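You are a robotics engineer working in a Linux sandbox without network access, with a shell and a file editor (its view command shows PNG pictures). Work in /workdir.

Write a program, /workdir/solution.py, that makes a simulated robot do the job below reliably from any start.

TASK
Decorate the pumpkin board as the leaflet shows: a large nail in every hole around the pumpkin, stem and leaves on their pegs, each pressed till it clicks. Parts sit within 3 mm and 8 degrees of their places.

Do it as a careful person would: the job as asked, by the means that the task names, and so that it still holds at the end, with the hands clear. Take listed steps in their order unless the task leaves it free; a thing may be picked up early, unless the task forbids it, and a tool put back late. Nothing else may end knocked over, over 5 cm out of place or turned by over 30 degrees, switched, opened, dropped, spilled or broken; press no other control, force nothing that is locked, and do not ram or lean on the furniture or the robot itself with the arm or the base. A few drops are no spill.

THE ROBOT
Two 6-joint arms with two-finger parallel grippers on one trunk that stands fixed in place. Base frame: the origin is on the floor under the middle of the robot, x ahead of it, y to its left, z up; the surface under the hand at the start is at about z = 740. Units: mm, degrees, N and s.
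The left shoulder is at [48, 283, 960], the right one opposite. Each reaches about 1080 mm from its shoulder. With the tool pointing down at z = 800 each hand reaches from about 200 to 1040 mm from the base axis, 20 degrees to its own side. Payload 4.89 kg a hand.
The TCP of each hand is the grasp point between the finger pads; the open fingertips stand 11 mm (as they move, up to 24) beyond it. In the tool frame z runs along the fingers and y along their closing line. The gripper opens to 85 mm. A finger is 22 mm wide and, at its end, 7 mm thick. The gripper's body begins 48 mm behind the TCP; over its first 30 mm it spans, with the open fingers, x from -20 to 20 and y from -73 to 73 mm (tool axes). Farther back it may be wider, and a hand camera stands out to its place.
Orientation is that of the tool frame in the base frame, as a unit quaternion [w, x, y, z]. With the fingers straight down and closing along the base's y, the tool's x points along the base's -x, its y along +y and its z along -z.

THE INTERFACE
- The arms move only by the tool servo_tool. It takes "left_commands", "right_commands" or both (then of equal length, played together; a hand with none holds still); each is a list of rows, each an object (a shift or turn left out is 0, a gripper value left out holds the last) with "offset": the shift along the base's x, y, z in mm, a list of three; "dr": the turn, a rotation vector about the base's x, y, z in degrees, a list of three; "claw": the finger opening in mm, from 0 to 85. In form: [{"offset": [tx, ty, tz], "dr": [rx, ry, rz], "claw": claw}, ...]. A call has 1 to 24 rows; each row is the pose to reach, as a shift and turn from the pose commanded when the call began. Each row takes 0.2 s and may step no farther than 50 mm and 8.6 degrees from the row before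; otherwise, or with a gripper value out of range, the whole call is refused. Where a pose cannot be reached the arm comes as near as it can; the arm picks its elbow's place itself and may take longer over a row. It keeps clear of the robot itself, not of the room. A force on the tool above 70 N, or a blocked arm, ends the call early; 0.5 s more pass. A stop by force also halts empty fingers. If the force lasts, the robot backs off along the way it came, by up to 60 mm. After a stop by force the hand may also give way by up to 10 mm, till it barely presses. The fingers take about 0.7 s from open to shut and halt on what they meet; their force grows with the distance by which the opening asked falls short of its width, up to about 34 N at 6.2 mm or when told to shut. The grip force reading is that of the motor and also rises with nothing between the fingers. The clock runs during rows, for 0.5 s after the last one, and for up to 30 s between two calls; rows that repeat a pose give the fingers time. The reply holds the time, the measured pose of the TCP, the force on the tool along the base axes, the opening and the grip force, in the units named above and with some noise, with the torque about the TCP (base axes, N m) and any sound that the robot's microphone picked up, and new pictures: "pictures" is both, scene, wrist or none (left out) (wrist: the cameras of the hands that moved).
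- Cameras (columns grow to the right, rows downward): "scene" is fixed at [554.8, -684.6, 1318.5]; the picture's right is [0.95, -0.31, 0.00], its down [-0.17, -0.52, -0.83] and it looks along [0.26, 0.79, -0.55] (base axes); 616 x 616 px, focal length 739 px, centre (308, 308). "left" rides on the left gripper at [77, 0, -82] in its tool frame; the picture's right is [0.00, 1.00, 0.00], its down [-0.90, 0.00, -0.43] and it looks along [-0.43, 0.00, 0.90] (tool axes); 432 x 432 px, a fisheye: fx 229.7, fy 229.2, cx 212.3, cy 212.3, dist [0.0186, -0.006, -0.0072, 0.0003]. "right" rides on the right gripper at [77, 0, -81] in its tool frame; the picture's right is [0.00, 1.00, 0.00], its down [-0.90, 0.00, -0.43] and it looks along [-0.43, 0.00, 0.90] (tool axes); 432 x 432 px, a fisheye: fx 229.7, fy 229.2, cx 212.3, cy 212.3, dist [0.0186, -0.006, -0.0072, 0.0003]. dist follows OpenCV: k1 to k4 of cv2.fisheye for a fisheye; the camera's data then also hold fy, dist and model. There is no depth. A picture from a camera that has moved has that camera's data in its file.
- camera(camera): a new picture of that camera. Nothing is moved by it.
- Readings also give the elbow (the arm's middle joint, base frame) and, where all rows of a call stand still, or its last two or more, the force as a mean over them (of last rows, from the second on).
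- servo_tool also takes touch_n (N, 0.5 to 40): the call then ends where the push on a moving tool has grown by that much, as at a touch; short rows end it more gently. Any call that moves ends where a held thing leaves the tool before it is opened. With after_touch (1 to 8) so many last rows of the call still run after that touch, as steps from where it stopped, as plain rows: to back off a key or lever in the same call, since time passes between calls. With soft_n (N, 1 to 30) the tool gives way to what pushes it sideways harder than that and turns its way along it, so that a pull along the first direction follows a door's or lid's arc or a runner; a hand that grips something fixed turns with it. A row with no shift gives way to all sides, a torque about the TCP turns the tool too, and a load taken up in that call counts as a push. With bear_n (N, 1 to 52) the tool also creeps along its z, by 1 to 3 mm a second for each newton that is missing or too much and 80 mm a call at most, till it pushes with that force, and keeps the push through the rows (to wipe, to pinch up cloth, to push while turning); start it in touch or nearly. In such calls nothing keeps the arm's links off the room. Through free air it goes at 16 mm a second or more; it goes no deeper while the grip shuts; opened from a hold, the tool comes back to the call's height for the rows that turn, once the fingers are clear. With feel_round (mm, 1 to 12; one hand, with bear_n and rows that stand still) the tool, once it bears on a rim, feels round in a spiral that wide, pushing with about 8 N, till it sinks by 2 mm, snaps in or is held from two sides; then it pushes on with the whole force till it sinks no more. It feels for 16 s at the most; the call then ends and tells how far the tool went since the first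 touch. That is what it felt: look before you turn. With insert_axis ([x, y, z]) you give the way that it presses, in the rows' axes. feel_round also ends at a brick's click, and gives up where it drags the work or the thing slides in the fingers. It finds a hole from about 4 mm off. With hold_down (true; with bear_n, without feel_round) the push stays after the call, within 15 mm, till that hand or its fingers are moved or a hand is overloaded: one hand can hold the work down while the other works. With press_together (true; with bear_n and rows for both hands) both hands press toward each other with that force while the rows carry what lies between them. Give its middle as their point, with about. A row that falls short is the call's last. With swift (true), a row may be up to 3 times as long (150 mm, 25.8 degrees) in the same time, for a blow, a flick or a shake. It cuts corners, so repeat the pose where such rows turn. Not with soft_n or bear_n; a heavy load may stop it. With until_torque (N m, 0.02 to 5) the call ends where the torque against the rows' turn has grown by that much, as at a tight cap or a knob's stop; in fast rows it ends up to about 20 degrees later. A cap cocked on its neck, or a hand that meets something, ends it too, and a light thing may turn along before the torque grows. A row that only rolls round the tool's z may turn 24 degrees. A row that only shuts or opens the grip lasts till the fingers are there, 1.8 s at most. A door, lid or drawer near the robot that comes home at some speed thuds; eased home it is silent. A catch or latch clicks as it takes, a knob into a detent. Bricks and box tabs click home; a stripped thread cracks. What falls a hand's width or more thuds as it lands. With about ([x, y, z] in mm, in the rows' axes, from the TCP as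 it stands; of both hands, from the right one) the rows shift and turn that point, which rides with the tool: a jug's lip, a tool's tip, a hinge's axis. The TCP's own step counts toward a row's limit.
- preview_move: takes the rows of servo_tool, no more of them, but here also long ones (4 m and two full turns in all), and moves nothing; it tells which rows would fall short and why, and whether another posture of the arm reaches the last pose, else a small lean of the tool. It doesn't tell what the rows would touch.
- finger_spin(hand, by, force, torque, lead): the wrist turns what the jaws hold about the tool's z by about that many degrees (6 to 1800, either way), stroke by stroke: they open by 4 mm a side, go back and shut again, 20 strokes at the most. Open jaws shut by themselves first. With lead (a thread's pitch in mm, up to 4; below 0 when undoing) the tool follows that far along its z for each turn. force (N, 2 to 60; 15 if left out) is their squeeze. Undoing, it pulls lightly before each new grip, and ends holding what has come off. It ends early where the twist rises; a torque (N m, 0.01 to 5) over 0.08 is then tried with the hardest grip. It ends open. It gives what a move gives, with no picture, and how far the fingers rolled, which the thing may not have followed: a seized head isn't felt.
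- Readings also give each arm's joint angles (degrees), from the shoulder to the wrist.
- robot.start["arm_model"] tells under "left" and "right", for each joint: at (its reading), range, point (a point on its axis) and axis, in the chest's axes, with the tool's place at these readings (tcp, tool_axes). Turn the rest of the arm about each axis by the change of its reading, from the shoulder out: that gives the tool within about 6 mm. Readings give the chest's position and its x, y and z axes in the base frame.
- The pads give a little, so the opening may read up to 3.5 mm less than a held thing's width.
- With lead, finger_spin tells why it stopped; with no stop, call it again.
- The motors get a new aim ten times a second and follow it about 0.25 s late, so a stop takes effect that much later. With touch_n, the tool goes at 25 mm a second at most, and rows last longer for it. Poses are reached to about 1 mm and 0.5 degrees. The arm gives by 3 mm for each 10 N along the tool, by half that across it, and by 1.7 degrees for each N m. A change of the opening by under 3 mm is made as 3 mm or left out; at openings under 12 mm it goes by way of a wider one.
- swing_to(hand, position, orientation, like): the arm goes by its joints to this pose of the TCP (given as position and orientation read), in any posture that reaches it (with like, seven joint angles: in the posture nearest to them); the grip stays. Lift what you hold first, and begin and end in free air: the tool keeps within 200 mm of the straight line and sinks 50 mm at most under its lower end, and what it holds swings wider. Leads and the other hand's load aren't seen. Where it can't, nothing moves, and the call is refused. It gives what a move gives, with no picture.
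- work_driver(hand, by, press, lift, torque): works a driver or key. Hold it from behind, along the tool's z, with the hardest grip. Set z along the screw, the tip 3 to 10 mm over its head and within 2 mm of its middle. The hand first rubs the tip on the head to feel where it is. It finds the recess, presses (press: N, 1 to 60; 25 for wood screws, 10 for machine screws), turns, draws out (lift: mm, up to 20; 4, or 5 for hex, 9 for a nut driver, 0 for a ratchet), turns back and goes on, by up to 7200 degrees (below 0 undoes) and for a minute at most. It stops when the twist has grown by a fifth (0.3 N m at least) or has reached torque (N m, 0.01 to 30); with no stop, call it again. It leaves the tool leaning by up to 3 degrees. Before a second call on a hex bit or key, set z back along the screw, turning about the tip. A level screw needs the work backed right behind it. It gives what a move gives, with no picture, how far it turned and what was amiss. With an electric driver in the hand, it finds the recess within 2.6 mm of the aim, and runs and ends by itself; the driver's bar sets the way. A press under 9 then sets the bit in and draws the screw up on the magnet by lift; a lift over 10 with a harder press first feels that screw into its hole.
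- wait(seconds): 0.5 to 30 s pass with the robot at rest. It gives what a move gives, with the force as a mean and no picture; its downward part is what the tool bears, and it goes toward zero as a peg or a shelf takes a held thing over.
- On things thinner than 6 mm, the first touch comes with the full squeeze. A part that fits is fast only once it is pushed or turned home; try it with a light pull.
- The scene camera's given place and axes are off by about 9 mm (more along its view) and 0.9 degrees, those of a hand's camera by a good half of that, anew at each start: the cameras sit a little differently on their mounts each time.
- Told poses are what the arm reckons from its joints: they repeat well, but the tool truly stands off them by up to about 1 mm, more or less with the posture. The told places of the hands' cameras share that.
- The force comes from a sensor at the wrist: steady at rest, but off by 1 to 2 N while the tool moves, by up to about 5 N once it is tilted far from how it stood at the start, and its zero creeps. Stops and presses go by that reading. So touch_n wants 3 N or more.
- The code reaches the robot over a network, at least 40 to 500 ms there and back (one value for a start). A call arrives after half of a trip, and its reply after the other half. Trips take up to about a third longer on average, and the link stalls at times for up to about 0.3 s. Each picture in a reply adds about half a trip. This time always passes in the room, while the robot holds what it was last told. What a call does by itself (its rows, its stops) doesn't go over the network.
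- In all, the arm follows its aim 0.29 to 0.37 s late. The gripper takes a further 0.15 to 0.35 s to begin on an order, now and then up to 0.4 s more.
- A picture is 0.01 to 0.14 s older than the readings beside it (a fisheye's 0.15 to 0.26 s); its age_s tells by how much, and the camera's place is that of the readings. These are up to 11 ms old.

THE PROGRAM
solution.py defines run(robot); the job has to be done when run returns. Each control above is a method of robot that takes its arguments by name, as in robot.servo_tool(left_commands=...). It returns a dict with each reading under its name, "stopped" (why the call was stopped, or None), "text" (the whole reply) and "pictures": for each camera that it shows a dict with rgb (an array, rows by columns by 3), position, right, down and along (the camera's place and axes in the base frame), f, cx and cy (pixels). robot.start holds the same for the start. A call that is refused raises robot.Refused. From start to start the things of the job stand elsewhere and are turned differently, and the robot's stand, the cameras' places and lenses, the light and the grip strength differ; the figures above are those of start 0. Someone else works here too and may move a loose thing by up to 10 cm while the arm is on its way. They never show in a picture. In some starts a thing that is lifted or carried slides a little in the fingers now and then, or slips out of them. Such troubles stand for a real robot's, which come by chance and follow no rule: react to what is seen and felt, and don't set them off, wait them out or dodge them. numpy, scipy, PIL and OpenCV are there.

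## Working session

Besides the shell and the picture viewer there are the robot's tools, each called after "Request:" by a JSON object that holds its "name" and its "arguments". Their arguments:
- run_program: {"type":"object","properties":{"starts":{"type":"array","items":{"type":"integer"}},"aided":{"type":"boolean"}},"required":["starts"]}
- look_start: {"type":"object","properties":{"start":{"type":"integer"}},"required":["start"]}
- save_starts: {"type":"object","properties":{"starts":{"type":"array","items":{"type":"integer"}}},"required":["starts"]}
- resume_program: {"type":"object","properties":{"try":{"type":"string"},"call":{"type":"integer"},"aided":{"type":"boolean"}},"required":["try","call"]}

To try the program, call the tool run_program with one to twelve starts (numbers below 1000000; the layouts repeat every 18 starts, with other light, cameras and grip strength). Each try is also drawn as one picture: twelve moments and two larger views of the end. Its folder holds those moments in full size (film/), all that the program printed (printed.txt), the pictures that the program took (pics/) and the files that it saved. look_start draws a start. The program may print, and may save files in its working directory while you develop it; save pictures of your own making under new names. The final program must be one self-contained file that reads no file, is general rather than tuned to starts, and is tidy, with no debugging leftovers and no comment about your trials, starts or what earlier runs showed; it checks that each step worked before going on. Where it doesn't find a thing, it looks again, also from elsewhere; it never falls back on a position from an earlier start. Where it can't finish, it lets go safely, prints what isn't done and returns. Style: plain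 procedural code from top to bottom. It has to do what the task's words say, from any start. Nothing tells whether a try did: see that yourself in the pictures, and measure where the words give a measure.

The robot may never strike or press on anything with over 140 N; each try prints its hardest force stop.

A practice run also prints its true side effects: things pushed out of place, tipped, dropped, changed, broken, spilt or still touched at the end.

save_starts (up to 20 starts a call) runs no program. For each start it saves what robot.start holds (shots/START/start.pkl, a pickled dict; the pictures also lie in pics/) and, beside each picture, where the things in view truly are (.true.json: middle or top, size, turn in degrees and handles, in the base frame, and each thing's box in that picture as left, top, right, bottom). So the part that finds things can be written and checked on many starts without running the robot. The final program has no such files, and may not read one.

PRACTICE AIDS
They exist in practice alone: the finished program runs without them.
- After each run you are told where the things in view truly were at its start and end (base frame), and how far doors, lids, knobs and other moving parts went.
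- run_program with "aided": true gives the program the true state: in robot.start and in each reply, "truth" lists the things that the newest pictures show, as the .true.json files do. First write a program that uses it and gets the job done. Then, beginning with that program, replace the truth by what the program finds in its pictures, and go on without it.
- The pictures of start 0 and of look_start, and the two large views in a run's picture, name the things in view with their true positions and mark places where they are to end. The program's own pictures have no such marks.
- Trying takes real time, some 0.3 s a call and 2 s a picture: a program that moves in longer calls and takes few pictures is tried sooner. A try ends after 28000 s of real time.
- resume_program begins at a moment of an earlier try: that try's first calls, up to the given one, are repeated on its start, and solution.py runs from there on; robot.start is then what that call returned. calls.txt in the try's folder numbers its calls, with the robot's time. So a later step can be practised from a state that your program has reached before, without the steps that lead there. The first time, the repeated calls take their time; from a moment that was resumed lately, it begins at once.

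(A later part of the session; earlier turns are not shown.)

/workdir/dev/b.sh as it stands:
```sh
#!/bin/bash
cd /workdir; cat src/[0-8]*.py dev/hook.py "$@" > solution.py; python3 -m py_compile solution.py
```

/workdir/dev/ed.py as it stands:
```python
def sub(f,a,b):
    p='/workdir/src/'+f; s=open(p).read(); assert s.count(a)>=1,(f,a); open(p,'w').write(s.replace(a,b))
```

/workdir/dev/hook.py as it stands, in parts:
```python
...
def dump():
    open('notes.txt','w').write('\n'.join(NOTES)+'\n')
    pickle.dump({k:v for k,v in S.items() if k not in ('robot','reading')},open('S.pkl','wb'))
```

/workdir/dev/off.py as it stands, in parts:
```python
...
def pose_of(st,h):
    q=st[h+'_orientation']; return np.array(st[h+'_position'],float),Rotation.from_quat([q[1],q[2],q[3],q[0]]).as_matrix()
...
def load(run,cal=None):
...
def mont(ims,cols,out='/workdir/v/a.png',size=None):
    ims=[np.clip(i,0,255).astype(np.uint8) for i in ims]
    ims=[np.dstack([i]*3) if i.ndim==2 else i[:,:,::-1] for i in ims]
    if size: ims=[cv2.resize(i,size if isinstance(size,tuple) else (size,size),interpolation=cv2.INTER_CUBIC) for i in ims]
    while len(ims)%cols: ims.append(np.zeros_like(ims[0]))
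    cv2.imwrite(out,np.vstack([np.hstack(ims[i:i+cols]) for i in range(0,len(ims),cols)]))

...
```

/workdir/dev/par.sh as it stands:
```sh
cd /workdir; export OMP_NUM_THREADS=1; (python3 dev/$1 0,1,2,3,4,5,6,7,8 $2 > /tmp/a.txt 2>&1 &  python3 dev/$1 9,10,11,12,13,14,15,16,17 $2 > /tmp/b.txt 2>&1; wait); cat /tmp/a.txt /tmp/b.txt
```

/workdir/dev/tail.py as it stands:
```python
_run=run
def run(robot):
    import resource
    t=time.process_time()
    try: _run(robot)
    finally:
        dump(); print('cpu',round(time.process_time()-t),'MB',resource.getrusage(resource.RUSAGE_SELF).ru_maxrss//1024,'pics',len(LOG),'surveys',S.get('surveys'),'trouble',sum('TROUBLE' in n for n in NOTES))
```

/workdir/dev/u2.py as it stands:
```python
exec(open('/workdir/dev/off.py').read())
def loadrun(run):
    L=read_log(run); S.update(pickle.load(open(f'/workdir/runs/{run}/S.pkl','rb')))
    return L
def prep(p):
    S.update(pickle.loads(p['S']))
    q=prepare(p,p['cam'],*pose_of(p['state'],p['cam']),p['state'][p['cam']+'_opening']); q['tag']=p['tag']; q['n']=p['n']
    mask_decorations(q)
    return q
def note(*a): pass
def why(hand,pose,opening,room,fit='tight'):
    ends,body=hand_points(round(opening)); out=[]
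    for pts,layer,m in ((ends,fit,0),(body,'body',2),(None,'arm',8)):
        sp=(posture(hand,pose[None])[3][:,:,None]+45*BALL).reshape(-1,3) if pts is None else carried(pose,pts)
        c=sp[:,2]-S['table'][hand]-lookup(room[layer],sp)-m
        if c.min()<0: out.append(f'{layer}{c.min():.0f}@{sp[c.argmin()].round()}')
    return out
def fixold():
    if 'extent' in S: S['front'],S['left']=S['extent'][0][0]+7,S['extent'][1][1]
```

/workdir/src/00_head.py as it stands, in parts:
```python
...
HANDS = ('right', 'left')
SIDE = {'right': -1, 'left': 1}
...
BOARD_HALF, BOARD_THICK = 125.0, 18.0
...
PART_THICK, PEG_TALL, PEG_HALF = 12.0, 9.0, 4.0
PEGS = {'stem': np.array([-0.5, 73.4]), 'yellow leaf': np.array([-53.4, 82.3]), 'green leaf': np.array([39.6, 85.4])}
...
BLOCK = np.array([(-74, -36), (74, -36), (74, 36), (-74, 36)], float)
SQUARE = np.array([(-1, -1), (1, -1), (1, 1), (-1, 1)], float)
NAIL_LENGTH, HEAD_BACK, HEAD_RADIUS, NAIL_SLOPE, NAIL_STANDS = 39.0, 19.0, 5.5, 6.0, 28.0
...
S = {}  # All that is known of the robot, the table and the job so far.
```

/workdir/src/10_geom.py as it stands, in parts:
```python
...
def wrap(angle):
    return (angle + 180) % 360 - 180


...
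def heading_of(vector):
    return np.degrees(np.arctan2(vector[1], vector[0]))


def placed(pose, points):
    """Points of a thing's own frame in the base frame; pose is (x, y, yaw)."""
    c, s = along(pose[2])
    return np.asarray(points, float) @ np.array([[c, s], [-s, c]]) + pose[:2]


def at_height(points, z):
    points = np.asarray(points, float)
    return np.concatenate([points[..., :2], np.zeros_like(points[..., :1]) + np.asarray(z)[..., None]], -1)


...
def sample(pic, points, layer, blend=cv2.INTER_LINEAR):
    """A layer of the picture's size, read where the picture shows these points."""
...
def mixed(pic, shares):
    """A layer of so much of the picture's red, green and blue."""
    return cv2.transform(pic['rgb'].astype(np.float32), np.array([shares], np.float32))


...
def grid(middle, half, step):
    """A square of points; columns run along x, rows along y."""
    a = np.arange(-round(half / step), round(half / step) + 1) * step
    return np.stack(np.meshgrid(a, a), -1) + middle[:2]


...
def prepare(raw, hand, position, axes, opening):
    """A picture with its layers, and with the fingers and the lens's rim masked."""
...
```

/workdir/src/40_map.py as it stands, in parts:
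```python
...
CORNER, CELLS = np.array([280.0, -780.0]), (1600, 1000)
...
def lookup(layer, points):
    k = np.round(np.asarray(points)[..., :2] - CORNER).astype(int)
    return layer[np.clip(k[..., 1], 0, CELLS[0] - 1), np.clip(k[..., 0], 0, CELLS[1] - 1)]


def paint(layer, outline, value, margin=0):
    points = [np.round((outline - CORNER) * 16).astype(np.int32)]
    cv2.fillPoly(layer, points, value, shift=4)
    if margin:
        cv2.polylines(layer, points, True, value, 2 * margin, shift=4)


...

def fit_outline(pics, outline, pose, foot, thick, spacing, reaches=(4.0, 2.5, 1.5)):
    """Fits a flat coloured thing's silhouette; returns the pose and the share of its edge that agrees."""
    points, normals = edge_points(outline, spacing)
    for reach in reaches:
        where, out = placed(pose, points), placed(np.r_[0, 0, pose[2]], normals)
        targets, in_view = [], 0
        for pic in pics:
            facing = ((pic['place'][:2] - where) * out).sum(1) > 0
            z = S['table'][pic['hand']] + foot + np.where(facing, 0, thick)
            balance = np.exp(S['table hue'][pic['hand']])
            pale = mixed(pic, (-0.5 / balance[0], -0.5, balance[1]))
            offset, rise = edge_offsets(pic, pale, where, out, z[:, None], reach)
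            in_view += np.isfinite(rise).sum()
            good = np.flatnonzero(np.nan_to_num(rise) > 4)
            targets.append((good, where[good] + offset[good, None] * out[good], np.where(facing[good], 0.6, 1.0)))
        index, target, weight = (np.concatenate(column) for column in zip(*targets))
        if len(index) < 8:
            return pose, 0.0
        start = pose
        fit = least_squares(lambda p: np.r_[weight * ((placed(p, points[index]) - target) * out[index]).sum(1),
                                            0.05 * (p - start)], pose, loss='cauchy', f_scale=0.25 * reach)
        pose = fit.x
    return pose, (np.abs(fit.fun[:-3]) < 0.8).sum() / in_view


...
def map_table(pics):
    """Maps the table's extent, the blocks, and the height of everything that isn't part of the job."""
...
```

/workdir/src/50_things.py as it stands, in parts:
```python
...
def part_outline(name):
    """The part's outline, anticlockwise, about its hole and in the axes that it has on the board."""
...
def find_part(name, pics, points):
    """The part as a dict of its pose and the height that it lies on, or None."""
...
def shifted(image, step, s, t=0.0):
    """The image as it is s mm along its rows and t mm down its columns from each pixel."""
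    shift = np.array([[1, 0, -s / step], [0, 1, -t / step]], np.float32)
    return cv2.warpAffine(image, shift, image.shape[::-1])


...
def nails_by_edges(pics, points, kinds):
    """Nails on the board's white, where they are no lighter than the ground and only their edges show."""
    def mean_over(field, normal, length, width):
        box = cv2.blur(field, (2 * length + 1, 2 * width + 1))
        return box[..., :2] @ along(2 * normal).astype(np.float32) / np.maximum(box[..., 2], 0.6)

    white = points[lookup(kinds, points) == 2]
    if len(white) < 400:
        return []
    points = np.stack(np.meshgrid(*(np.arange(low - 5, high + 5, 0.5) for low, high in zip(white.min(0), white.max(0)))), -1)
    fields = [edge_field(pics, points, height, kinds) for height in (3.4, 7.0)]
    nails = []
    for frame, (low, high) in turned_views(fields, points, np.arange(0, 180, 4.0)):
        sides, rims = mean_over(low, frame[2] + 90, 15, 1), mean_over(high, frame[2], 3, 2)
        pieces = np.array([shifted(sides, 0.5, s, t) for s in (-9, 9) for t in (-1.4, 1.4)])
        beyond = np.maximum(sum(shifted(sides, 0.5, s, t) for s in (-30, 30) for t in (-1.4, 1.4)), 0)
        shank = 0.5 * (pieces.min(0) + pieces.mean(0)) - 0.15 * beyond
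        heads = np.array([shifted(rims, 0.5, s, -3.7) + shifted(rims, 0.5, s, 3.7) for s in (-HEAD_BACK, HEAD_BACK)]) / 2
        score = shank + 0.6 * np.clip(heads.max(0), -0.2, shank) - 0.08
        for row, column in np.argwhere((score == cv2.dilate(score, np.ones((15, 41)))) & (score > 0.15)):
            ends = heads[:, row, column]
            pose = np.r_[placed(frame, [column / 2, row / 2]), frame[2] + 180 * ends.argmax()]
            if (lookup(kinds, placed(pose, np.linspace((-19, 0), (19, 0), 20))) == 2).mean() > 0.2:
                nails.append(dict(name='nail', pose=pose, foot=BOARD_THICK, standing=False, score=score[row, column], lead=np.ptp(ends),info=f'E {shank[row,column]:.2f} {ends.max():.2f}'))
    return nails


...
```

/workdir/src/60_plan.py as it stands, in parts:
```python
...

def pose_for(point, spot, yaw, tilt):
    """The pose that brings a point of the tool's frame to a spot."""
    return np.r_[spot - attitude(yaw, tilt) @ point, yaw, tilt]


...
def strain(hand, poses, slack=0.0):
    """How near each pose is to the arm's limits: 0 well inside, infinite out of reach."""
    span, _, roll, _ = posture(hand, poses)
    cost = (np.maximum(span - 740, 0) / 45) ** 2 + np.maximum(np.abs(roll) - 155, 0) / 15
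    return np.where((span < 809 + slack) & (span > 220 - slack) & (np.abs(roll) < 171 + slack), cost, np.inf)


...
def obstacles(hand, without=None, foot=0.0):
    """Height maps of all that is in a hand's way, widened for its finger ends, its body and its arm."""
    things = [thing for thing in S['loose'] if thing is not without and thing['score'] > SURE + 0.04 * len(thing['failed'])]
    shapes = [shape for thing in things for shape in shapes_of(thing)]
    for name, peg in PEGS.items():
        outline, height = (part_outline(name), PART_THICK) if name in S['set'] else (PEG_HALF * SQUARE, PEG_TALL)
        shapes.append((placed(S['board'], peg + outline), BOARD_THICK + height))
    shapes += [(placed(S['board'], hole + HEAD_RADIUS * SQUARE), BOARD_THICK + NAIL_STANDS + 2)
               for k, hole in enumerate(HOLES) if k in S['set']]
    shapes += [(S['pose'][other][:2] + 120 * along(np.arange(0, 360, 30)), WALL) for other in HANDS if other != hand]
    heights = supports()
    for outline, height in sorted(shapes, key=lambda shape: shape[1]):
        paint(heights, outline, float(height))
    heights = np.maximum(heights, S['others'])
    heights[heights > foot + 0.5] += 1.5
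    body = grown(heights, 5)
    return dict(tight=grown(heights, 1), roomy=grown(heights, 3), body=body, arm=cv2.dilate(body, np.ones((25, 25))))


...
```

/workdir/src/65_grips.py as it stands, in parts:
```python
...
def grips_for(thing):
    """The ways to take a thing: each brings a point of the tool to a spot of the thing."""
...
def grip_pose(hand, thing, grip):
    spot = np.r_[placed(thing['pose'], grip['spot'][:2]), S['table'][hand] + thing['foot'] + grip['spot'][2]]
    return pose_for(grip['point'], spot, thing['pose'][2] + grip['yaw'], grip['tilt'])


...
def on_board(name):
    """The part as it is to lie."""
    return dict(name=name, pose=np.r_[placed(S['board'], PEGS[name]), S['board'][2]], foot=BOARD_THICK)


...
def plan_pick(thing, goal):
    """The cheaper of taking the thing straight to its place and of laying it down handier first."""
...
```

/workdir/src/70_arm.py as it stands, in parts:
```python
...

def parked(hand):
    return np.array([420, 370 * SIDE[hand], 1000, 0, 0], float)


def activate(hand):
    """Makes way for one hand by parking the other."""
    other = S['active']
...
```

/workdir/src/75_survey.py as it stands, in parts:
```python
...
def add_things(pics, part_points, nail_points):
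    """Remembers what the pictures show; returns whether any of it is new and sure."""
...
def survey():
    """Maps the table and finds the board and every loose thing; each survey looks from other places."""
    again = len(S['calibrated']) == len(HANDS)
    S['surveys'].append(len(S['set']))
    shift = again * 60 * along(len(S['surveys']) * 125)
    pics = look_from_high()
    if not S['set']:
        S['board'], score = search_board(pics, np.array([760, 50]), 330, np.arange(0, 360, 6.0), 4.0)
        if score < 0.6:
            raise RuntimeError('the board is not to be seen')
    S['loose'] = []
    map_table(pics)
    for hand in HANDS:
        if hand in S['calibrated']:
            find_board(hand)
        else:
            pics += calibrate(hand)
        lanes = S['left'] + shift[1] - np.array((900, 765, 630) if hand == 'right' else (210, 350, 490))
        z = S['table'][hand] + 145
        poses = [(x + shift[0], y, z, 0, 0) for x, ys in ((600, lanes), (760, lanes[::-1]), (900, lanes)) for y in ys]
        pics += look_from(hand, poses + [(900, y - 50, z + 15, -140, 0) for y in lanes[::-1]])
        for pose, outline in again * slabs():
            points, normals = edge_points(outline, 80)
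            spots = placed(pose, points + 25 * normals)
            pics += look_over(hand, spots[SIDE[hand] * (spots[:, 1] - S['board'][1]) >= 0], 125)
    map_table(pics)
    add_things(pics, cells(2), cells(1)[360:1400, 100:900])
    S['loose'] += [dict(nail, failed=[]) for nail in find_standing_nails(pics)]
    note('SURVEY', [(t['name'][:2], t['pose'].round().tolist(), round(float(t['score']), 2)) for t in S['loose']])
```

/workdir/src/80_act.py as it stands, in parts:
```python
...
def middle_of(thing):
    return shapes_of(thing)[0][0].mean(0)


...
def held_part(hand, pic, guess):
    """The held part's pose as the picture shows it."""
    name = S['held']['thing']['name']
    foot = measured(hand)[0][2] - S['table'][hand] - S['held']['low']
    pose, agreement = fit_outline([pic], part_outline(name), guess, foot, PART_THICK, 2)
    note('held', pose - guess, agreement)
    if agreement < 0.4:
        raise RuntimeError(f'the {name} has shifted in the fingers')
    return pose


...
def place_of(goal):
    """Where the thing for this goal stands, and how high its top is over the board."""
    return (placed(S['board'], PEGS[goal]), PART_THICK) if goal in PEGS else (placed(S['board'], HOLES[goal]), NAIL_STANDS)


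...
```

```bash
cd /workdir; cat > dev/x5.py <<'EOF'
exec(open('/workdir/dev/u2.py').read())
L=loadrun('016_start30'); last=None
for p in L:
    for t in p.get('truth') or []:
        if 'nail' in t['name'] and t['centre'][1]>180 and t['centre'][2]>750:
            k=np.round(t['centre']).tolist()
            if k!=last: print(p['n'],p['tag'],k,[b.round().tolist() for b in pickle.loads(p['S'])['blocks'] or []]); last=k
for p in L:
    st=pickle.loads(p['S']); s=[(t['pose'].round().tolist(),round(float(t['score']),2),len(t['failed'])) for t in st['loose'] if t.get('standing')]
    if s!=last: print(p['n'],s); last=s
EOF
python3 dev/x5.py | cut -c1-200
```

```text
4 look_from_high/survey/advance [720.0, 248.0, 767.0] []
354 look_over/survey/advance [713.0, 243.0, 767.0] [[760.0, 230.0, -0.0], [760.0, -181.0, 0.0]]
358 look_over/survey/advance [732.0, 238.0, 767.0] [[760.0, 230.0, -0.0], [760.0, -181.0, 0.0]]
1616 look_over/survey/advance [796.0, 234.0, 767.0] [[760.0, -181.0, 0.0], [773.0, 222.0, 2.0]]
1618 look_over/survey/advance [797.0, 236.0, 768.0] [[760.0, -181.0, 0.0], [773.0, 222.0, 2.0]]
2011 look_over/survey/advance [850.0, 231.0, 768.0] [[760.0, -181.0, 0.0], [835.0, 215.0, 174.0]]
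2013 look_over/survey/advance [918.0, 282.0, 769.0] [[760.0, -181.0, 0.0], [835.0, 215.0, 174.0]]
2017 look_over/look_before_grip/fetch [921.0, 284.0, 773.0] [[760.0, -181.0, 0.0], [835.0, 215.0, -6.0]]
4 []
121 [([720.0, 248.0, 0.0], 0.78, 0)]
262 []
2017 [([798.0, 236.0, 0.0], 0.94, 1)]
2028 [([798.0, 236.0, 0.0], 0.0, 1)]
```

```bash
cd /workdir; cat > dev/x6.py <<'EOF'
exec(open('/workdir/dev/u2.py').read())
L=loadrun('016_start30')
first=[p for p in L if p['n']<=115]
S['set']=[];S['done']=[]
pics=[prepare(p,p['cam'],*pose_of(p['state'],p['cam']),p['state'][p['cam']+'_opening']) for p in first]
st=pickle.loads([p for p in L if p['n']>115][0]['S']); S.update(st)
map_table(pics)
for t in S['loose']:
    if t['name']!='nail': paint(S['others'],placed(t['pose'],part_outline(t['name'])),0,14)
S.update(pickle.loads([p for p in L if p['n']>221][0]['S']))
t=[t for t in S['loose'] if t['name']=='green leaf'][0]; print(t)
print([(u['pose'].round().tolist(),round(float(u['score']),2)) for u in S['loose'] if np.linalg.norm(u['pose'][:2]-t['pose'][:2])<120])
S['pose']={h:parked(h) for h in HANDS}; S['active']='left'
hand='left'; room=obstacles(hand,t,0)
for g in grips_for(t)[:36:2]:
    pose=grip_pose(hand,t,g); s=strain(hand,pose[None])[0]
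    if np.isfinite(s): print(g['kind'],round(g['yaw']),g['tilt'],round(s,1),why(hand,pose,g['opening'],room))
print(plan_pick(t,'green leaf'))
im=np.clip(S['others']*3,0,255).astype(np.uint8); im=np.dstack([im]*3).copy()
cv2.polylines(im,[np.round(placed(t['pose'],part_outline('green leaf'))-CORNER).astype(np.int32)],True,(0,255,0))
cv2.polylines(im,[np.round(placed(S['board'],BOARD_HALF*SQUARE)-CORNER).astype(np.int32)],True,(255,0,0))
p=[p for p in L if p['n']<=221][-2]
mont([im[900:1170,520:790][::-1],p['rgb']],2,size=600)
EOF
python3 dev/x6.py | cut -c1-260
```

```text
{'score': 1.0, 'failed': [('right', 'askew', -46.8, 50), ('right', 'askew', -46.8, 40)], 'name': 'green leaf', 'pose': array([939.69, 244.6 , 212.22]), 'foot': 0.0, 'standing': False, 'lead': 1.0, 'examined': True}
[([940.0, 245.0, 212.0], 1.0)]
sides 13 0 1.0 []
sides 13 10 0.2 []
sides 13 20 0.0 []
sides 13 30 0.0 []
sides 13 40 0.0 []
sides 13 50 0.0 []
sides 193 0 1.0 []
sides 193 -10 0.2 []
sides 193 -20 0.0 []
sides 193 -30 0.0 []
(np.float64(7.238190504786155), 'left', {'kind': 'sides', 'point': array([ 0.  ,  0.  , 20.71]), 'spot': array([7. , 1.6, 6. ]), 'yaw': 13.2, 'tilt': 10, 'width': 34.0, 'opening': 47.0, 'cost': 0.0}, False)
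```

View /workdir/v/a.png

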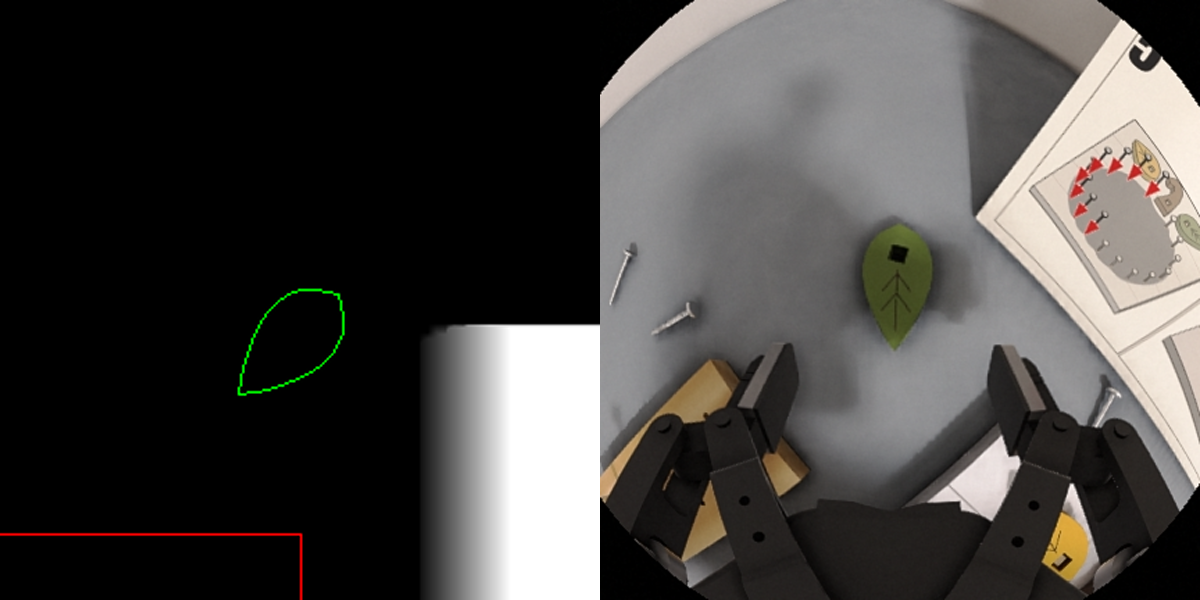

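```bash
cd /workdir; python3 - <<'EOF'
exec(open('/workdir/dev/ed.py').read())
sub('60_plan.py',"(S['pose'][other][:2] + 120 *","(parked(other)[:2] + 120 *")
sub('70_arm.py','''def parked(hand):
    return np.array([420, 370 * SIDE[hand], 1000, 0, 0], float)


''','')
sub('60_plan.py','''def pose_for(point''','''def parked(hand):
    """Where a hand waits while the other one works."""
    return np.array([420, 370 * SIDE[hand], 1000, 0, 0], float)


def pose_for(point''')
sub('75_survey.py','''    S['loose'] = []
    map_table(pics)
''','''    map_table(pics)
    for pose in S['blocks']:  # A nail may stand anywhere in a block.
        paint(S['others'], placed(pose, BLOCK), BOARD_THICK + NAIL_STANDS)
''')
sub('75_survey.py','''    map_table(pics)
    add_things(''','''    map_table(pics)
    S['loose'] = []
    add_things(''')
sub('50_things.py','''    white = points[lookup(kinds, points) == 2]
''','''    rims = np.concatenate([placed(S['board'], peg + part_outline(name)) for name, peg in PEGS.items()])
    white = points[lookup(kinds, points) == 2]
''')
sub('50_things.py','''        sides, rims = mean_over(low''','''        sides, bars = mean_over(low''')
sub('50_things.py',"shifted(rims, 0.5, s, -3.7) + shifted(rims, 0.5, s, 3.7)","shifted(bars, 0.5, s, -3.7) + shifted(bars, 0.5, s, 3.7)")
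sub('50_things.py','''                nails.append(dict(name='nail', pose=pose, foot=BOARD_THICK, standing=False, score=score[row, column], lead=np.ptp(ends),info=f'E {shank[row,column]:.2f} {ends.max():.2f}'))
''','''                in_shade = np.linalg.norm(rims - pose[:2], axis=1).min() < 18
                nails.append(dict(name='nail', pose=pose, foot=BOARD_THICK, standing=False, lead=np.ptp(ends),
                                  score=score[row, column] - 0.2 * in_shade))
''')
EOF
cat > dev/sum.sh <<'EOF'
#!/bin/bash
# summary of a batch's notes
for d in /workdir/runs/$1_start*; do f=$d/notes.txt
 echo "== ${d##*/} relay $(grep -c 'GOAL.*False' $f) fetches $(grep -c GOAL $f) probes $(grep -c probe $f) press $(grep -c 'press touch' $f) doubt $(grep -c doubt $f) wiggled $(grep -c wiggled $f)"
 grep -E "TROUBLE|TEXT|no plan|cannot|no way|search|FORCED" $f | cut -c1-150 | awk '{k=$3" "$4" "$5; c[k]++; if(c[k]<=3) print}' | head -${2:-14}
done
EOF
bash dev/sum.sh 016 | grep -v "^$" | awk '/start30/{s=1} /start33/{s=0} !s'
```

```text
== 016_start19 relay 17 fetches 36 probes 39 press 1 doubt 0 wiggled 6
933 t2282 cannot grip
== 016_start20 relay 11 fetches 30 probes 21 press 1 doubt 1 wiggled 3
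== 016_start22 relay 18 fetches 38 probes 22 press 1 doubt 1 wiggled 2
291 t720 TEXT stopped in row 6 (left hand): the held thing left the tool; the commanded pose is now the measured one
291 t720 TROUBLE RuntimeError('the left hand was stopped on its way') 
291 t720 search [649.6 177.7]
408 t1005 TEXT stopped in row 4 (left hand): the held thing left the tool; the commanded pose is now the measured one
408 t1005 TROUBLE RuntimeError('the left hand was stopped on its way') 
408 t1005 search [ 657.6 -120.4]
433 t1063 TEXT stopped in row 6 (left hand): the held thing left the tool; the commanded pose is now the measured one
433 t1063 TROUBLE RuntimeError('the left hand was stopped on its way') 
433 t1063 search [608.8  26.4]
621 t1512 TROUBLE RuntimeError('the right hand was stopped on its way') 
621 t1512 search [770.6   6.1]
== 016_start23 relay 14 fetches 42 probes 24 press 1 doubt 0 wiggled 38
200 t424 TEXT stopped in row 6 (right hand): the held thing left the tool; the commanded pose is now the measured one
200 t424 TROUBLE RuntimeError('the right hand was stopped on its way') 
200 t424 search [ 512.3 -231. ]
743 t1560 TEXT stopped in row 8 (left hand): the held thing left the tool; the commanded pose is now the measured one
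743 t1560 TROUBLE RuntimeError('the left hand was stopped on its way') 
743 t1560 search [ 654.5 -193.7]
== 016_start33 relay 12 fetches 31 probes 35 press 1 doubt 1 wiggled 2
247 t492 cannot grip
```

```bash
cd /workdir; grep -v SURVEY runs/016_start23/notes.txt | awk '$1<=330' | cut -c1-150 | head -90
```

```text
115 t207 GOAL stem right askew 30 False
124 t256 look stem [1036.89 -264.6    42.9 ] 1.00 -> (array([1036.92, -265.43,   42.53]), 1.0, 1.0)
128 t265 take right askew 30 120 [-6.5   0.   21.49] touched True 0.63 [ 0.01 -0.13 -3.31]
130 t268 width 19.00 39.50
134 t282 laid [ 520. -240.   40.] 2.29 19.00
136 t285 GOAL stem right sides 10 True
140 t289 look stem [ 520. -240.   40.] 1.00 -> (array([ 520.1 , -245.76,   51.72]), 1.0, 1.0)
144 t299 take right sides 10 90 [ 0.    0.   21.45] touched True 0.60 [ 0.21 -0.   -2.08]
146 t301 width 24.50 39.70
151 t309 held [-0.85 -0.76  1.6 ] 0.88
151 t309 part stem [ 0.75  0.78 -1.58] True [772.13   3.01  89.33]
153 t311 held [-3.39 -0.02  5.68] 0.80
153 t311 part stem [ 3.29 -0.27 -5.63] True [772.15   3.11  89.38]
155 t315 touch 9.33 [-0.34  0.14  9.33]
157 t322 wiggled 0.80 9.43 [-0.34 -0.06  9.43]
159 t330 wiggled 1.40 9.43 [-0.24 -0.26  9.43]
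161 t337 wiggled 2.00 9.23 [ 0.26 -0.56  9.23]
163 t344 wiggled 2.60 9.23 [ 0.26 -0.56  9.23]
167 t355 laid [ 520. -240.   40.] 1.22 24.10
169 t359 GOAL stem right sides 10 True
174 t364 look stem [ 520. -240.   40.] 1.00 -> (array([ 519.2 , -240.32,   39.38]), 1.0, 1.0)
178 t372 take right sides 10 90 [ 0.    0.   21.45] touched True 0.70 [ 0.14  0.36 -1.98]
180 t375 width 24.10 39.90
185 t383 held [-0.21 -0.81  2.43] 0.94
185 t383 part stem [ 0.67  1.45 -2.39] True [772.18   2.87  89.35]
187 t384 held [-2.74 -0.13  4.36] 0.81
187 t384 part stem [ 3.14  0.04 -4.34] True [772.36   2.98  89.37]
189 t388 touch 9.33 [0.12 0.41 9.33]
191 t396 wiggled 0.80 9.33 [-0.08 -0.19  9.33]
193 t403 wiggled 1.40 9.33 [0.12 0.01 9.33]
195 t410 wiggled 2.00 9.43 [ 0.22 -0.09  9.43]
197 t417 wiggled 2.60 9.43 [-0.08 -0.09  9.43]
200 t424 TEXT stopped in row 6 (right hand): the held thing left the tool; the commanded pose is now the measured one
200 t424 TROUBLE RuntimeError('the right hand was stopped on its way') 
200 t424 search [ 512.3 -231. ]
211 t436 GOAL stem right sides 10 True
216 t445 look stem [ 515.95 -259.98   14.48] 1.00 -> (array([ 515.84, -260.21,   13.92]), 1.0, 1.0)
220 t454 take right sides 10 90 [ 0.    0.   21.45] touched True 0.80 [-0.32  0.33 -1.88]
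222 t457 width 24.10 40.10
227 t465 held [-0.43 -1.13  0.95] 0.91
227 t465 part stem [ 0.78  0.93 -0.88] True [772.48   2.83  89.36]
229 t467 held [-2.76  0.23  5.29] 0.71
229 t467 part stem [ 2.33 -0.3  -5.31] True [772.14   2.84  89.35]
231 t471 touch 8.83 [0.22 0.42 8.83]
233 t479 wiggled 0.80 8.83 [ 0.12 -0.18  8.83]
235 t485 wiggled 1.40 9.03 [0.52 0.02 9.03]
237 t492 wiggled 2.00 8.83 [0.32 0.22 8.83]
239 t499 wiggled 2.60 7.53 [-0.08  0.02  7.53]
243 t511 laid [ 520. -240.   40.] 2.62 24.10
245 t514 GOAL stem right sides 10 True
250 t519 look stem [ 520. -240.   40.] 1.00 -> (array([ 519.72, -240.88,   40.05]), 1.0, 1.0)
254 t528 take right sides 10 90 [ 0.    0.   21.45] touched True 0.60 [ 0.43  0.3  -2.08]
256 t530 width 24.10 39.70
261 t538 held [-0.55 -1.19  1.1 ] 0.88
261 t538 part stem [ 0.65  1.28 -1.07] True [773.43   2.44  89.43]
263 t540 held [-3.08  0.19  6.08] 0.84
263 t540 part stem [ 2.97  0.31 -6.06] True [773.44   2.57  89.45]
265 t544 touch 9.33 [ 0.34 -0.05  9.33]
267 t552 wiggled 0.80 9.33 [-0.06  0.15  9.33]
269 t559 wiggled 1.40 9.33 [ 0.14 -0.35  9.33]
271 t566 wiggled 2.00 9.23 [ 0.14 -0.35  9.23]
273 t573 wiggled 2.60 9.23 [ 0.34 -0.75  9.23]
277 t585 laid [ 520. -240.   40.] 1.02 24.10
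279 t589 GOAL stem right sides 10 True
284 t593 look stem [ 520. -240.   40.] 1.00 -> (array([ 519.34, -240.19,   40.04]), 1.0, 1.0)
288 t602 take right sides 10 90 [ 0.    0.   21.45] touched True 0.60 [ 0.1   0.11 -2.08]
290 t605 width 24.10 39.60
295 t612 held [-0.38 -0.79  1.95] 0.94
295 t612 part stem [ 0.63  0.75 -1.93] True [773.48   2.53  89.44]
297 t614 held [-3.17 -0.3   4.2 ] 0.77
297 t614 part stem [ 2.47  0.   -4.19] True [773.31   2.51  89.45]
299 t619 touch 9.23 [0.2  0.21 9.23]
301 t626 wiggled 0.80 9.13 [-0.3   0.21  9.13]
303 t633 wiggled 1.40 9.13 [-0.    0.01  9.13]
305 t640 wiggled 2.00 9.13 [ 0.3  -0.09  9.13]
307 t647 wiggled 2.60 9.03 [-0.1   0.01  9.03]
311 t659 laid [ 520. -240.   40.] -0.50 24.10
313 t663 GOAL stem right sides 10 True
318 t668 look stem [ 520. -240.   40.] 1.00 -> (array([ 519.81, -240.41,   39.42]), 1.0, 1.0)
322 t676 take right sides 10 90 [ 0.    0.   21.45] touched True 0.60 [ 0.04  0.05 -2.08]
324 t679 width 24.50 40.00
329 t687 held [ 1.68 -0.71  1.09] 0.60
329 t687 part stem [-1.79  0.28 -1.06] True [773.42   2.62  89.43]
```

```bash
cd /workdir; grep -v SURVEY runs/016_start23/notes.txt | awk '$1>330 && $1<=470' | cut -c1-120 | grep -E "GOAL|held|touch [0-9]|pushed" | head -40; cat > dev/x7.py <<'EOF'
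exec(open('/workdir/dev/u2.py').read())
L=loadrun(sys.argv[1]); ims=[]
for n in map(int,sys.argv[2:]):
    p=[p for p in L if p['n']==n][0]; q=prep(p); h=p['cam']; name=S['held']['thing']['name']
    foot=p['state'][h+'_position'][2]-S['table'][h]-S['held']['low']; g=on_board(name)['pose']
    pose,a=fit_outline([q],part_outline(name),g,foot,PART_THICK,2); print(n,foot,pose-g,a)
    pts=grid(placed(g,part_outline(name).mean(0)),45,0.2); sp=at_height(pts,S['table'][h]+foot+PART_THICK)
    bal=np.exp(S['table hue'][h]); pale=mixed(q,(-0.5/bal[0],-0.5,bal[1]))
    for lay in (sample(q,sp,q['rgb'],cv2.INTER_CUBIC),np.dstack([np.clip(160+2*sample(q,sp,pale),0,255)]*3)):
        im=np.ascontiguousarray(lay.astype(np.uint8))
        for P,c in ((g,(0,255,0)),(pose,(255,0,0))): cv2.polylines(im,[np.round((placed(P,part_outline(name))-pts[0,0])/0.2).astype(np.int32)],True,c)
        ims.append(im)
mont(ims[0::2]+ims[1::2],len(ims)//2,size=420)
EOF
python3 dev/x7.py 016_start23 151 153 261
```

```text
331 t689 held [ 1.04 -1.93  9.29] 0.50
333 t692 touch 13.63 [ 0.77 -0.54 13.63]
346 t734 GOAL stem right sides 10 True
362 t758 held [ 0.39 -1.33  4.96] 0.94
364 t760 held [-3.21  0.18  4.14] 0.80
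366 t764 touch 9.33 [0.15 0.14 9.33]
380 t808 GOAL stem right sides 10 True
396 t832 held [-0.42 -0.86  2.37] 0.91
398 t834 held [-2.44 -0.32  3.62] 0.65
400 t838 touch 9.23 [-0.2   0.4   9.23]
414 t881 GOAL stem right sides 10 True
430 t905 held [-0.23 -1.13  2.33] 0.88
432 t907 held [-3.17 -1.11  0.63] 0.71
434 t912 touch 8.63 [0.3  0.03 8.63]
448 t955 GOAL stem right sides 10 True
464 t979 held [-0.22 -0.57  1.96] 0.91
466 t981 held [ 0.18 -0.11 -0.16] 0.94
468 t986 touch 8.23 [0.04 0.02 8.23]
151 48.42636095245109 [-0.7  -0.59  1.55] 0.8823529411764706
153 31.92636095245109 [-3.05  0.31  5.38] 0.8
261 47.82636095245107 [-0.74 -1.21  1.14] 0.875
```

View /workdir/v/a.png

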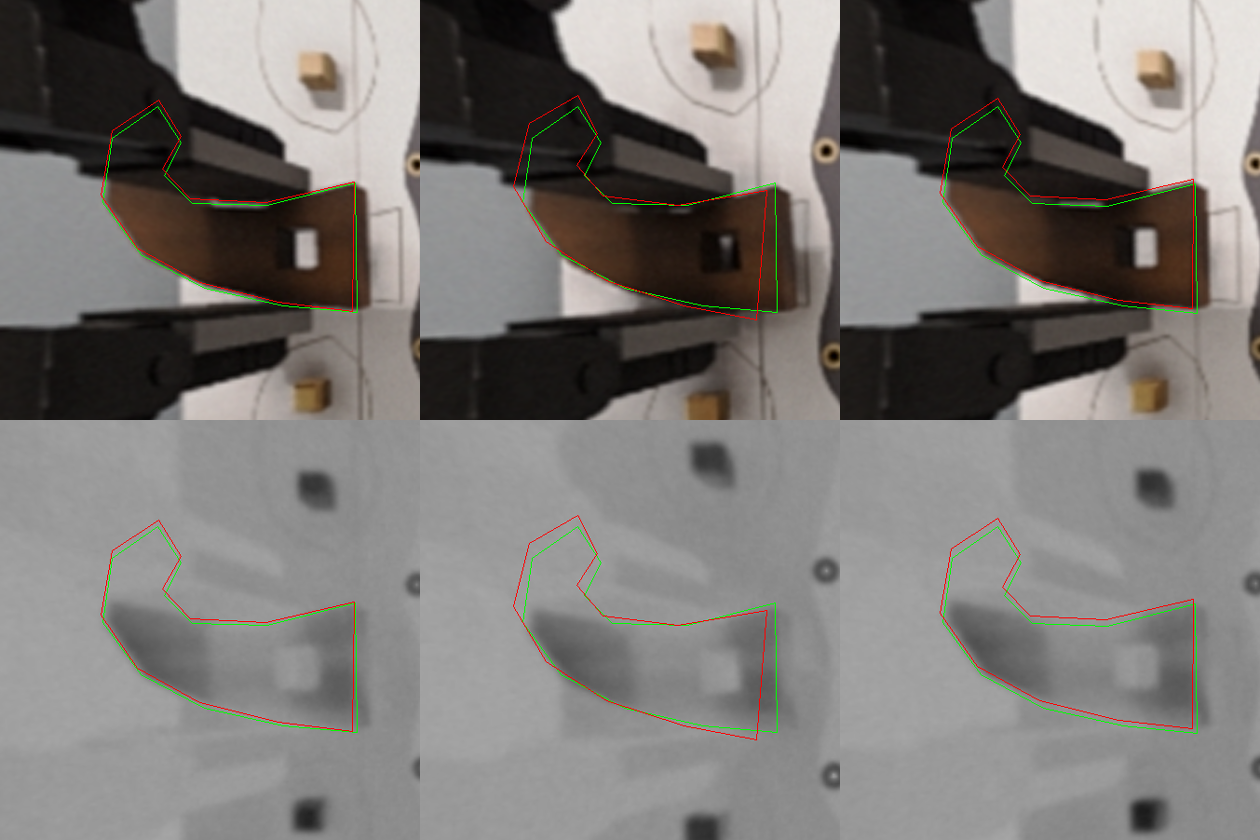

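```bash
cd /workdir; python3 - <<'EOF'
exec(open('/workdir/dev/ed.py').read())
sub('40_map.py',"reaches=(4.0, 2.5, 1.5)):\n","reaches=(4.0, 2.5, 1.5), shade=1.0):\n")
sub('40_map.py',"(-0.5 / balance[0], -0.5, balance[1])","(-0.5 * shade / balance[0], -0.5 * shade, balance[1])")
EOF
cat > dev/x8.py <<'EOF'
exec(open('/workdir/dev/u2.py').read())
import os
if not os.path.exists('dev/heldpics.pkl'):
    G=[]
    for run in sorted(os.listdir('runs')):
        if run>='014' and os.path.exists(f'runs/{run}/S.pkl'):
            L=loadrun(run); P=[p for p in L if p['tag'].startswith('set_part')]
            G+=[(run,{k:S[k] for k in ('mount','table','table hue')},a,b) for a,b in zip(P,P[1:]) if b['n']-a['n']==2]; del L
    pickle.dump(G,open('dev/heldpics.pkl','wb'))
G=pickle.load(open('dev/heldpics.pkl','rb')); S['done']=[]
R={}
for run,base,a,b in G:
    S.update(base)
    for w in (1,0.7,0.4,0):
        out=[]
        for p in (a,b):
            q=prep(p); S['done']=S['done'] or []; h=p['cam']; name=S['held']['thing']['name']; pos,ax=q['tool']; g=S['held']['grip']
            foot=pos[2]-S['table'][h]-S['held']['low']; yaw=heading_of(ax[:2,1])-90
            sp=pos+ax@g['point']; py=yaw-g['yaw']; guess=np.r_[placed(np.r_[sp[:2],py],-g['spot'][:2]),py]
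            pose,ag=fit_outline([q],part_outline(name),guess,foot,PART_THICK,2,shade=w)
            out.append(np.r_[placed(np.r_[0,0,-py],pose[:2]-guess[:2]),wrap(pose[2]-py),ag])
        R.setdefault((name,w),[]).append(np.r_[out[0],out[1]])
for (name,w),r in sorted(R.items()):
    r=np.array(r); d=np.abs(r[:,4:7]-r[:,:3]); print(name,w,len(r),'diff50',np.median(d,0),'diff90',np.percentile(d,90,0),'max',d.max(0),'mean',r[:,4:7].mean(0),'agree',np.percentile(r[:,[3,7]],[0,50]))
EOF
python3 dev/x8.py
```

```text
green leaf 0 17 diff50 [0.17 0.3  0.17] diff90 [0.34 0.7  0.83] max [1.91 2.43 9.08] mean [-0.35 -0.13  0.55] agree [0.67 0.97]
green leaf 0.4 17 diff50 [0.13 0.26 0.17] diff90 [0.26 0.61 0.78] max [1.75 2.41 8.78] mean [-0.41 -0.06  0.41] agree [0.67 1.  ]
green leaf 0.7 17 diff50 [0.12 0.24 0.2 ] diff90 [0.3  0.52 0.64] max [0.42 0.52 8.37] mean [-0.32  0.22 -0.36] agree [0.6 1. ]
green leaf 1 17 diff50 [0.17 0.28 0.22] diff90 [1.1  1.14 2.75] max [2.15 2.05 9.03] mean [-0.39  0.17 -0.26] agree [0.68 0.97]
stem 0 25 diff50 [0.21 0.21 0.23] diff90 [0.53 0.52 0.92] max [0.82 0.63 1.86] mean [-0.66 -0.29  0.73] agree [0.63 0.97]
stem 0.4 25 diff50 [0.2  0.25 0.26] diff90 [0.56 0.55 1.44] max [1.87 0.63 4.63] mean [-0.66 -0.28  0.88] agree [0.59 0.97]
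stem 0.7 25 diff50 [0.14 0.22 0.19] diff90 [0.63 0.48 1.15] max [1.36 0.72 2.06] mean [-0.6  -0.22  1.05] agree [0.57 0.97]
stem 1 25 diff50 [0.24 0.54 1.65] diff90 [0.8  3.06 4.71] max [2.83 3.34 5.96] mean [-0.68  0.9   3.04] agree [0.57 0.79]
yellow leaf 0 16 diff50 [0.28 0.22 0.24] diff90 [0.6  0.72 1.13] max [0.79 1.27 2.16] mean [ 0.08 -0.96 -0.83] agree [0.76 0.98]
yellow leaf 0.4 16 diff50 [0.25 0.28 0.25] diff90 [0.41 0.63 0.9 ] max [0.56 1.17 1.27] mean [ 0.17 -0.92 -0.7 ] agree [0.78 1.  ]
yellow leaf 0.7 16 diff50 [0.19 0.24 0.17] diff90 [0.44 0.52 0.73] max [0.54 0.98 0.83] mean [ 0.25 -0.9  -0.61] agree [0.98 1.  ]
yellow leaf 1 16 diff50 [0.21 0.27 0.13] diff90 [0.41 0.5  0.44] max [0.47 0.9  1.48] mean [ 0.33 -0.83 -0.48] agree [0.96 1.  ]
```

```bash
cd /workdir; cat > dev/x9.py <<'EOF'
exec(open('/workdir/dev/u2.py').read())
import os
_fo=fit_outline; SH=1.0; AG=[]
def fit_outline(*a,**k):
    r=_fo(*a,**k,shade=SH); AG.append(r[1]); return r
half=int(sys.argv[1].split(',')[0])//9
for run in [r for r in sorted(os.listdir('runs')) if r>='015' and os.path.exists(f'runs/{r}/S.pkl')][half::2]:
    L=loadrun(run); out=[]
    for p in L:
        if 'is_on_peg' in p['tag'] or 'look_over/look_before_grip' in p['tag']:
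            q=prep(p); todo=[n for n in PEGS if n not in S['done']]
            if not todo: break
            name=todo[0]
            if 'is_on_peg' in p['tag']: at=place_of(name)[0]
            else: at=middle_of(max([t for t in S['loose'] if t['name']==name],key=lambda t:t['score']))
            res=[]
            for SH in (1.0,0.7):
                AG=[]; f=find_part(name,[q],grid(at,80,2.0)); res.append((f and f['pose'],np.sort(AG)[::-1][:2]))
            if res[0][0] is None or res[1][0] is None: print(run,p['n'],name,res); continue
            out.append(f"{name[0]}{'P' if 'peg' in p['tag'] else ''} {np.abs(res[0][0]-res[1][0]).max():.1f} {res[0][1]}{res[1][1]}")
    print(run[4:],*out[:6],sep=' | '); del L
EOF
bash dev/par.sh x9.py | cut -c1-330
```

```text
015_start0 135 stem [(None, array([], dtype=float64)), (None, array([], dtype=float64))]
start0 | s 0.5 [1.][0.98] | s 0.5 [1.][0.97] | sP 0.1 [0.95][0.95] | y 0.1 [1.   0.44][1.   0.54] | y 0.1 [1.   0.46][1.   0.54] | g 0.2 [1.   0.42][0.98 0.42]
start16 | s 0.3 [0.9][0.95] | sP 0.5 [0.85][0.97] | y 0.1 [1.   0.44][1.   0.42] | g 0.3 [0.76 0.54][1.   0.54]
start6 | s 0.1 [1.][0.93] | s 0.1 [1.][0.96] | sP 0.2 [0.98][0.95] | y 0.2 [1.   0.48][1.   0.48] | y 0.1 [1.   0.52][1.  0.5] | g 0.2 [1.   0.44][1.  0.5]
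start20 | s 0.3 [1.][1.] | sP 0.2 [1.][1.] | y 0.1 [1.   0.44][1.   0.46] | y 0.1 [1.  0.4][1.   0.48] | g 0.1 [1.   0.46][1.   0.48]
start23 | s 0.6 [0.92][0.92] | s 0.5 [1.][1.] | s 0.6 [1.][0.98] | s 0.4 [1.][1.] | s 0.5 [1.][1.] | s 0.5 [1.][0.98]
start33 | s 0.5 [1.][1.] | sP 0.1 [0.93][0.95] | y 0.1 [1.   0.48][1.   0.44] | y 0.1 [1.   0.52][1.   0.42] | g 0.1 [1.   0.44][1.   0.42]
015_start11 833 yellow leaf [(None, array([], dtype=float64)), (None, array([], dtype=float64))]
015_start11 871 yellow leaf [(None, array([], dtype=float64)), (None, array([], dtype=float64))]
015_start11 887 yellow leaf [(None, array([], dtype=float64)), (None, array([], dtype=float64))]
015_start11 911 yellow leaf [(None, array([], dtype=float64)), (None, array([], dtype=float64))]
015_start11 927 yellow leaf [(None, array([], dtype=float64)), (None, array([], dtype=float64))]
015_start11 977 yellow leaf [(None, array([], dtype=float64)), (None, array([], dtype=float64))]
015_start11 1012 yellow leaf [(None, array([], dtype=float64)), (None, array([], dtype=float64))]
015_start11 1027 yellow leaf [(None, array([], dtype=float64)), (None, array([], dtype=float64))]
015_start11 1050 yellow leaf [(array([980.5 , 261.56, 279.79]), array([1.  , 0.35])), (None, array([0.44, 0.38]))]
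015_start11 1066 yellow leaf [(None, array([], dtype=float64)), (None, array([], dtype=float64))]
015_start11 1090 yellow leaf [(None, array([], dtype=float64)), (None, array([], dtype=float64))]
015_start11 1111 yellow leaf [(None, array([], dtype=float64)), (None, array([], dtype=float64))]
015_start11 1139 yellow leaf [(None, array([], dtype=float64)), (None, array([], dtype=float64))]
015_start11 1155 yellow leaf [(None, array([], dtype=float64)), (None, array([], dtype=float64))]
015_start11 1194 yellow leaf [(None, array([], dtype=float64)), (None, array([], dtype=float64))]
015_start11 1217 yellow leaf [(None, array([], dtype=float64)), (None, array([], dtype=float64))]
015_start11 1233 yellow leaf [(None, array([], dtype=float64)), (None, array([], dtype=float64))]
015_start11 1258 yellow leaf [(None, array([], dtype=float64)), (None, array([], dtype=float64))]
015_start11 1330 yellow leaf [(None, array([], dtype=float64)), (None, array([], dtype=float64))]
015_start11 1346 yellow leaf [(None, array([], dtype=float64)), (None, array([], dtype=float64))]
015_start11 1369 yellow leaf [(None, array([], dtype=float64)), (None, array([], dtype=float64))]
015_start11 1392 yellow leaf [(None, array([], dtype=float64)), (None, array([], dtype=float64))]
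015_start11 1423 yellow leaf [(None, array([], dtype=float64)), (None, array([], dtype=float64))]
015_start11 1439 yellow leaf [(None, array([], dtype=float64)), (None, array([], dtype=float64))]
015_start11 1463 yellow leaf [(None, array([], dtype=float64)), (None, array([], dtype=float64))]
015_start11 1480 yellow leaf [(None, array([], dtype=float64)), (None, array([], dtype=float64))]
015_start11 1504 yellow leaf [(None, array([], dtype=float64)), (None, array([], dtype=float64))]
015_start11 1520 yellow leaf [(None, array([], dtype=float64)), (None, array([], dtype=float64))]
015_start11 1557 yellow leaf [(None, array([], dtype=float64)), (None, array([], dtype=float64))]
015_start11 1573 yellow leaf [(None, array([], dtype=float64)), (None, array([], dtype=float64))]
015_start11 1607 yellow leaf [(None, array([], dtype=float64)), (None, array([], dtype=float64))]
015_start11 1623 yellow leaf [(None, array([], dtype=float64)), (None, array([], dtype=float64))]
015_start11 1647 yellow leaf [(None, array([], dtype=float64)), (None, array([], dtype=float64))]
015_start11 1669 yellow leaf [(None, array([], dtype=float64)), (None, array([], dtype=float64))]
start11 | s 0.3 [0.98][0.95] | s 0.3 [0.97][0.93] | sP 0.1 [0.93][0.93] | y 0.4 [1.   0.61][1.   0.68] | y 1.3 [1.   0.58][0.84 0.62] | y 0.2 [1.   0.56][0.76 0.44]
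start3 | s 0.3 [1.][0.98] | s 0.2 [1.][0.97] | sP 0.8 [0.86][0.93] | y 0.1 [1.  0.5][1.   0.52] | y 0.0 [1.   0.46][1.   0.52] | g 0.3 [1.  0.5][1.  0.4]
start19 | s 0.2 [0.86][0.92] | sP 0.1 [0.93][0.88] | y 0.1 [1.   0.32][1.   0.52] | g 0.3 [1.   0.46][1.   0.46]
start22 | s 0.5 [0.88][0.95] | s 0.1 [1.][0.93] | sP 0.3 [0.95][0.93] | y 0.1 [1.   0.46][1.   0.46] | y 0.2 [1.   0.46][1.  0.5] | g 0.2 [1.  0.5][1.   0.46]
start30 | s 0.5 [0.98][1.] | s 0.2 [1.][0.98] | sP 0.1 [0.97][0.98] | y 0.1 [1.   0.48][1.   0.52] | g 0.4 [1.   0.51][0.97 0.41] | g 0.1 [1.   0.56][0.98 0.5 ]
```

```bash
cd /workdir; python3 - <<'EOF'
exec(open('/workdir/dev/ed.py').read())
sub('40_map.py','''reaches=(4.0, 2.5, 1.5), shade=1.0):
    """Fits a flat coloured thing's silhouette; returns the pose and the share of its edge that agrees."""''','''reaches=(4.0, 2.5, 1.5), tint=1.0):
    """Fits a flat coloured thing's silhouette; returns the pose and the share of its edge that agrees.

    With a tint of 1 only colour counts, so that shadows don't show; with less, brightness counts too.
    """''')
sub('40_map.py',"(-0.5 * shade / balance[0], -0.5 * shade, balance[1])","(-0.5 * tint / balance[0], -0.5 * tint, balance[1])")
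sub('80_act.py',"guess, foot, PART_THICK, 2)","guess, foot, PART_THICK, 2, tint=0.6)")
EOF
bash dev/b.sh src/90_run.py dev/tail.py
```

```text
(no output)
```

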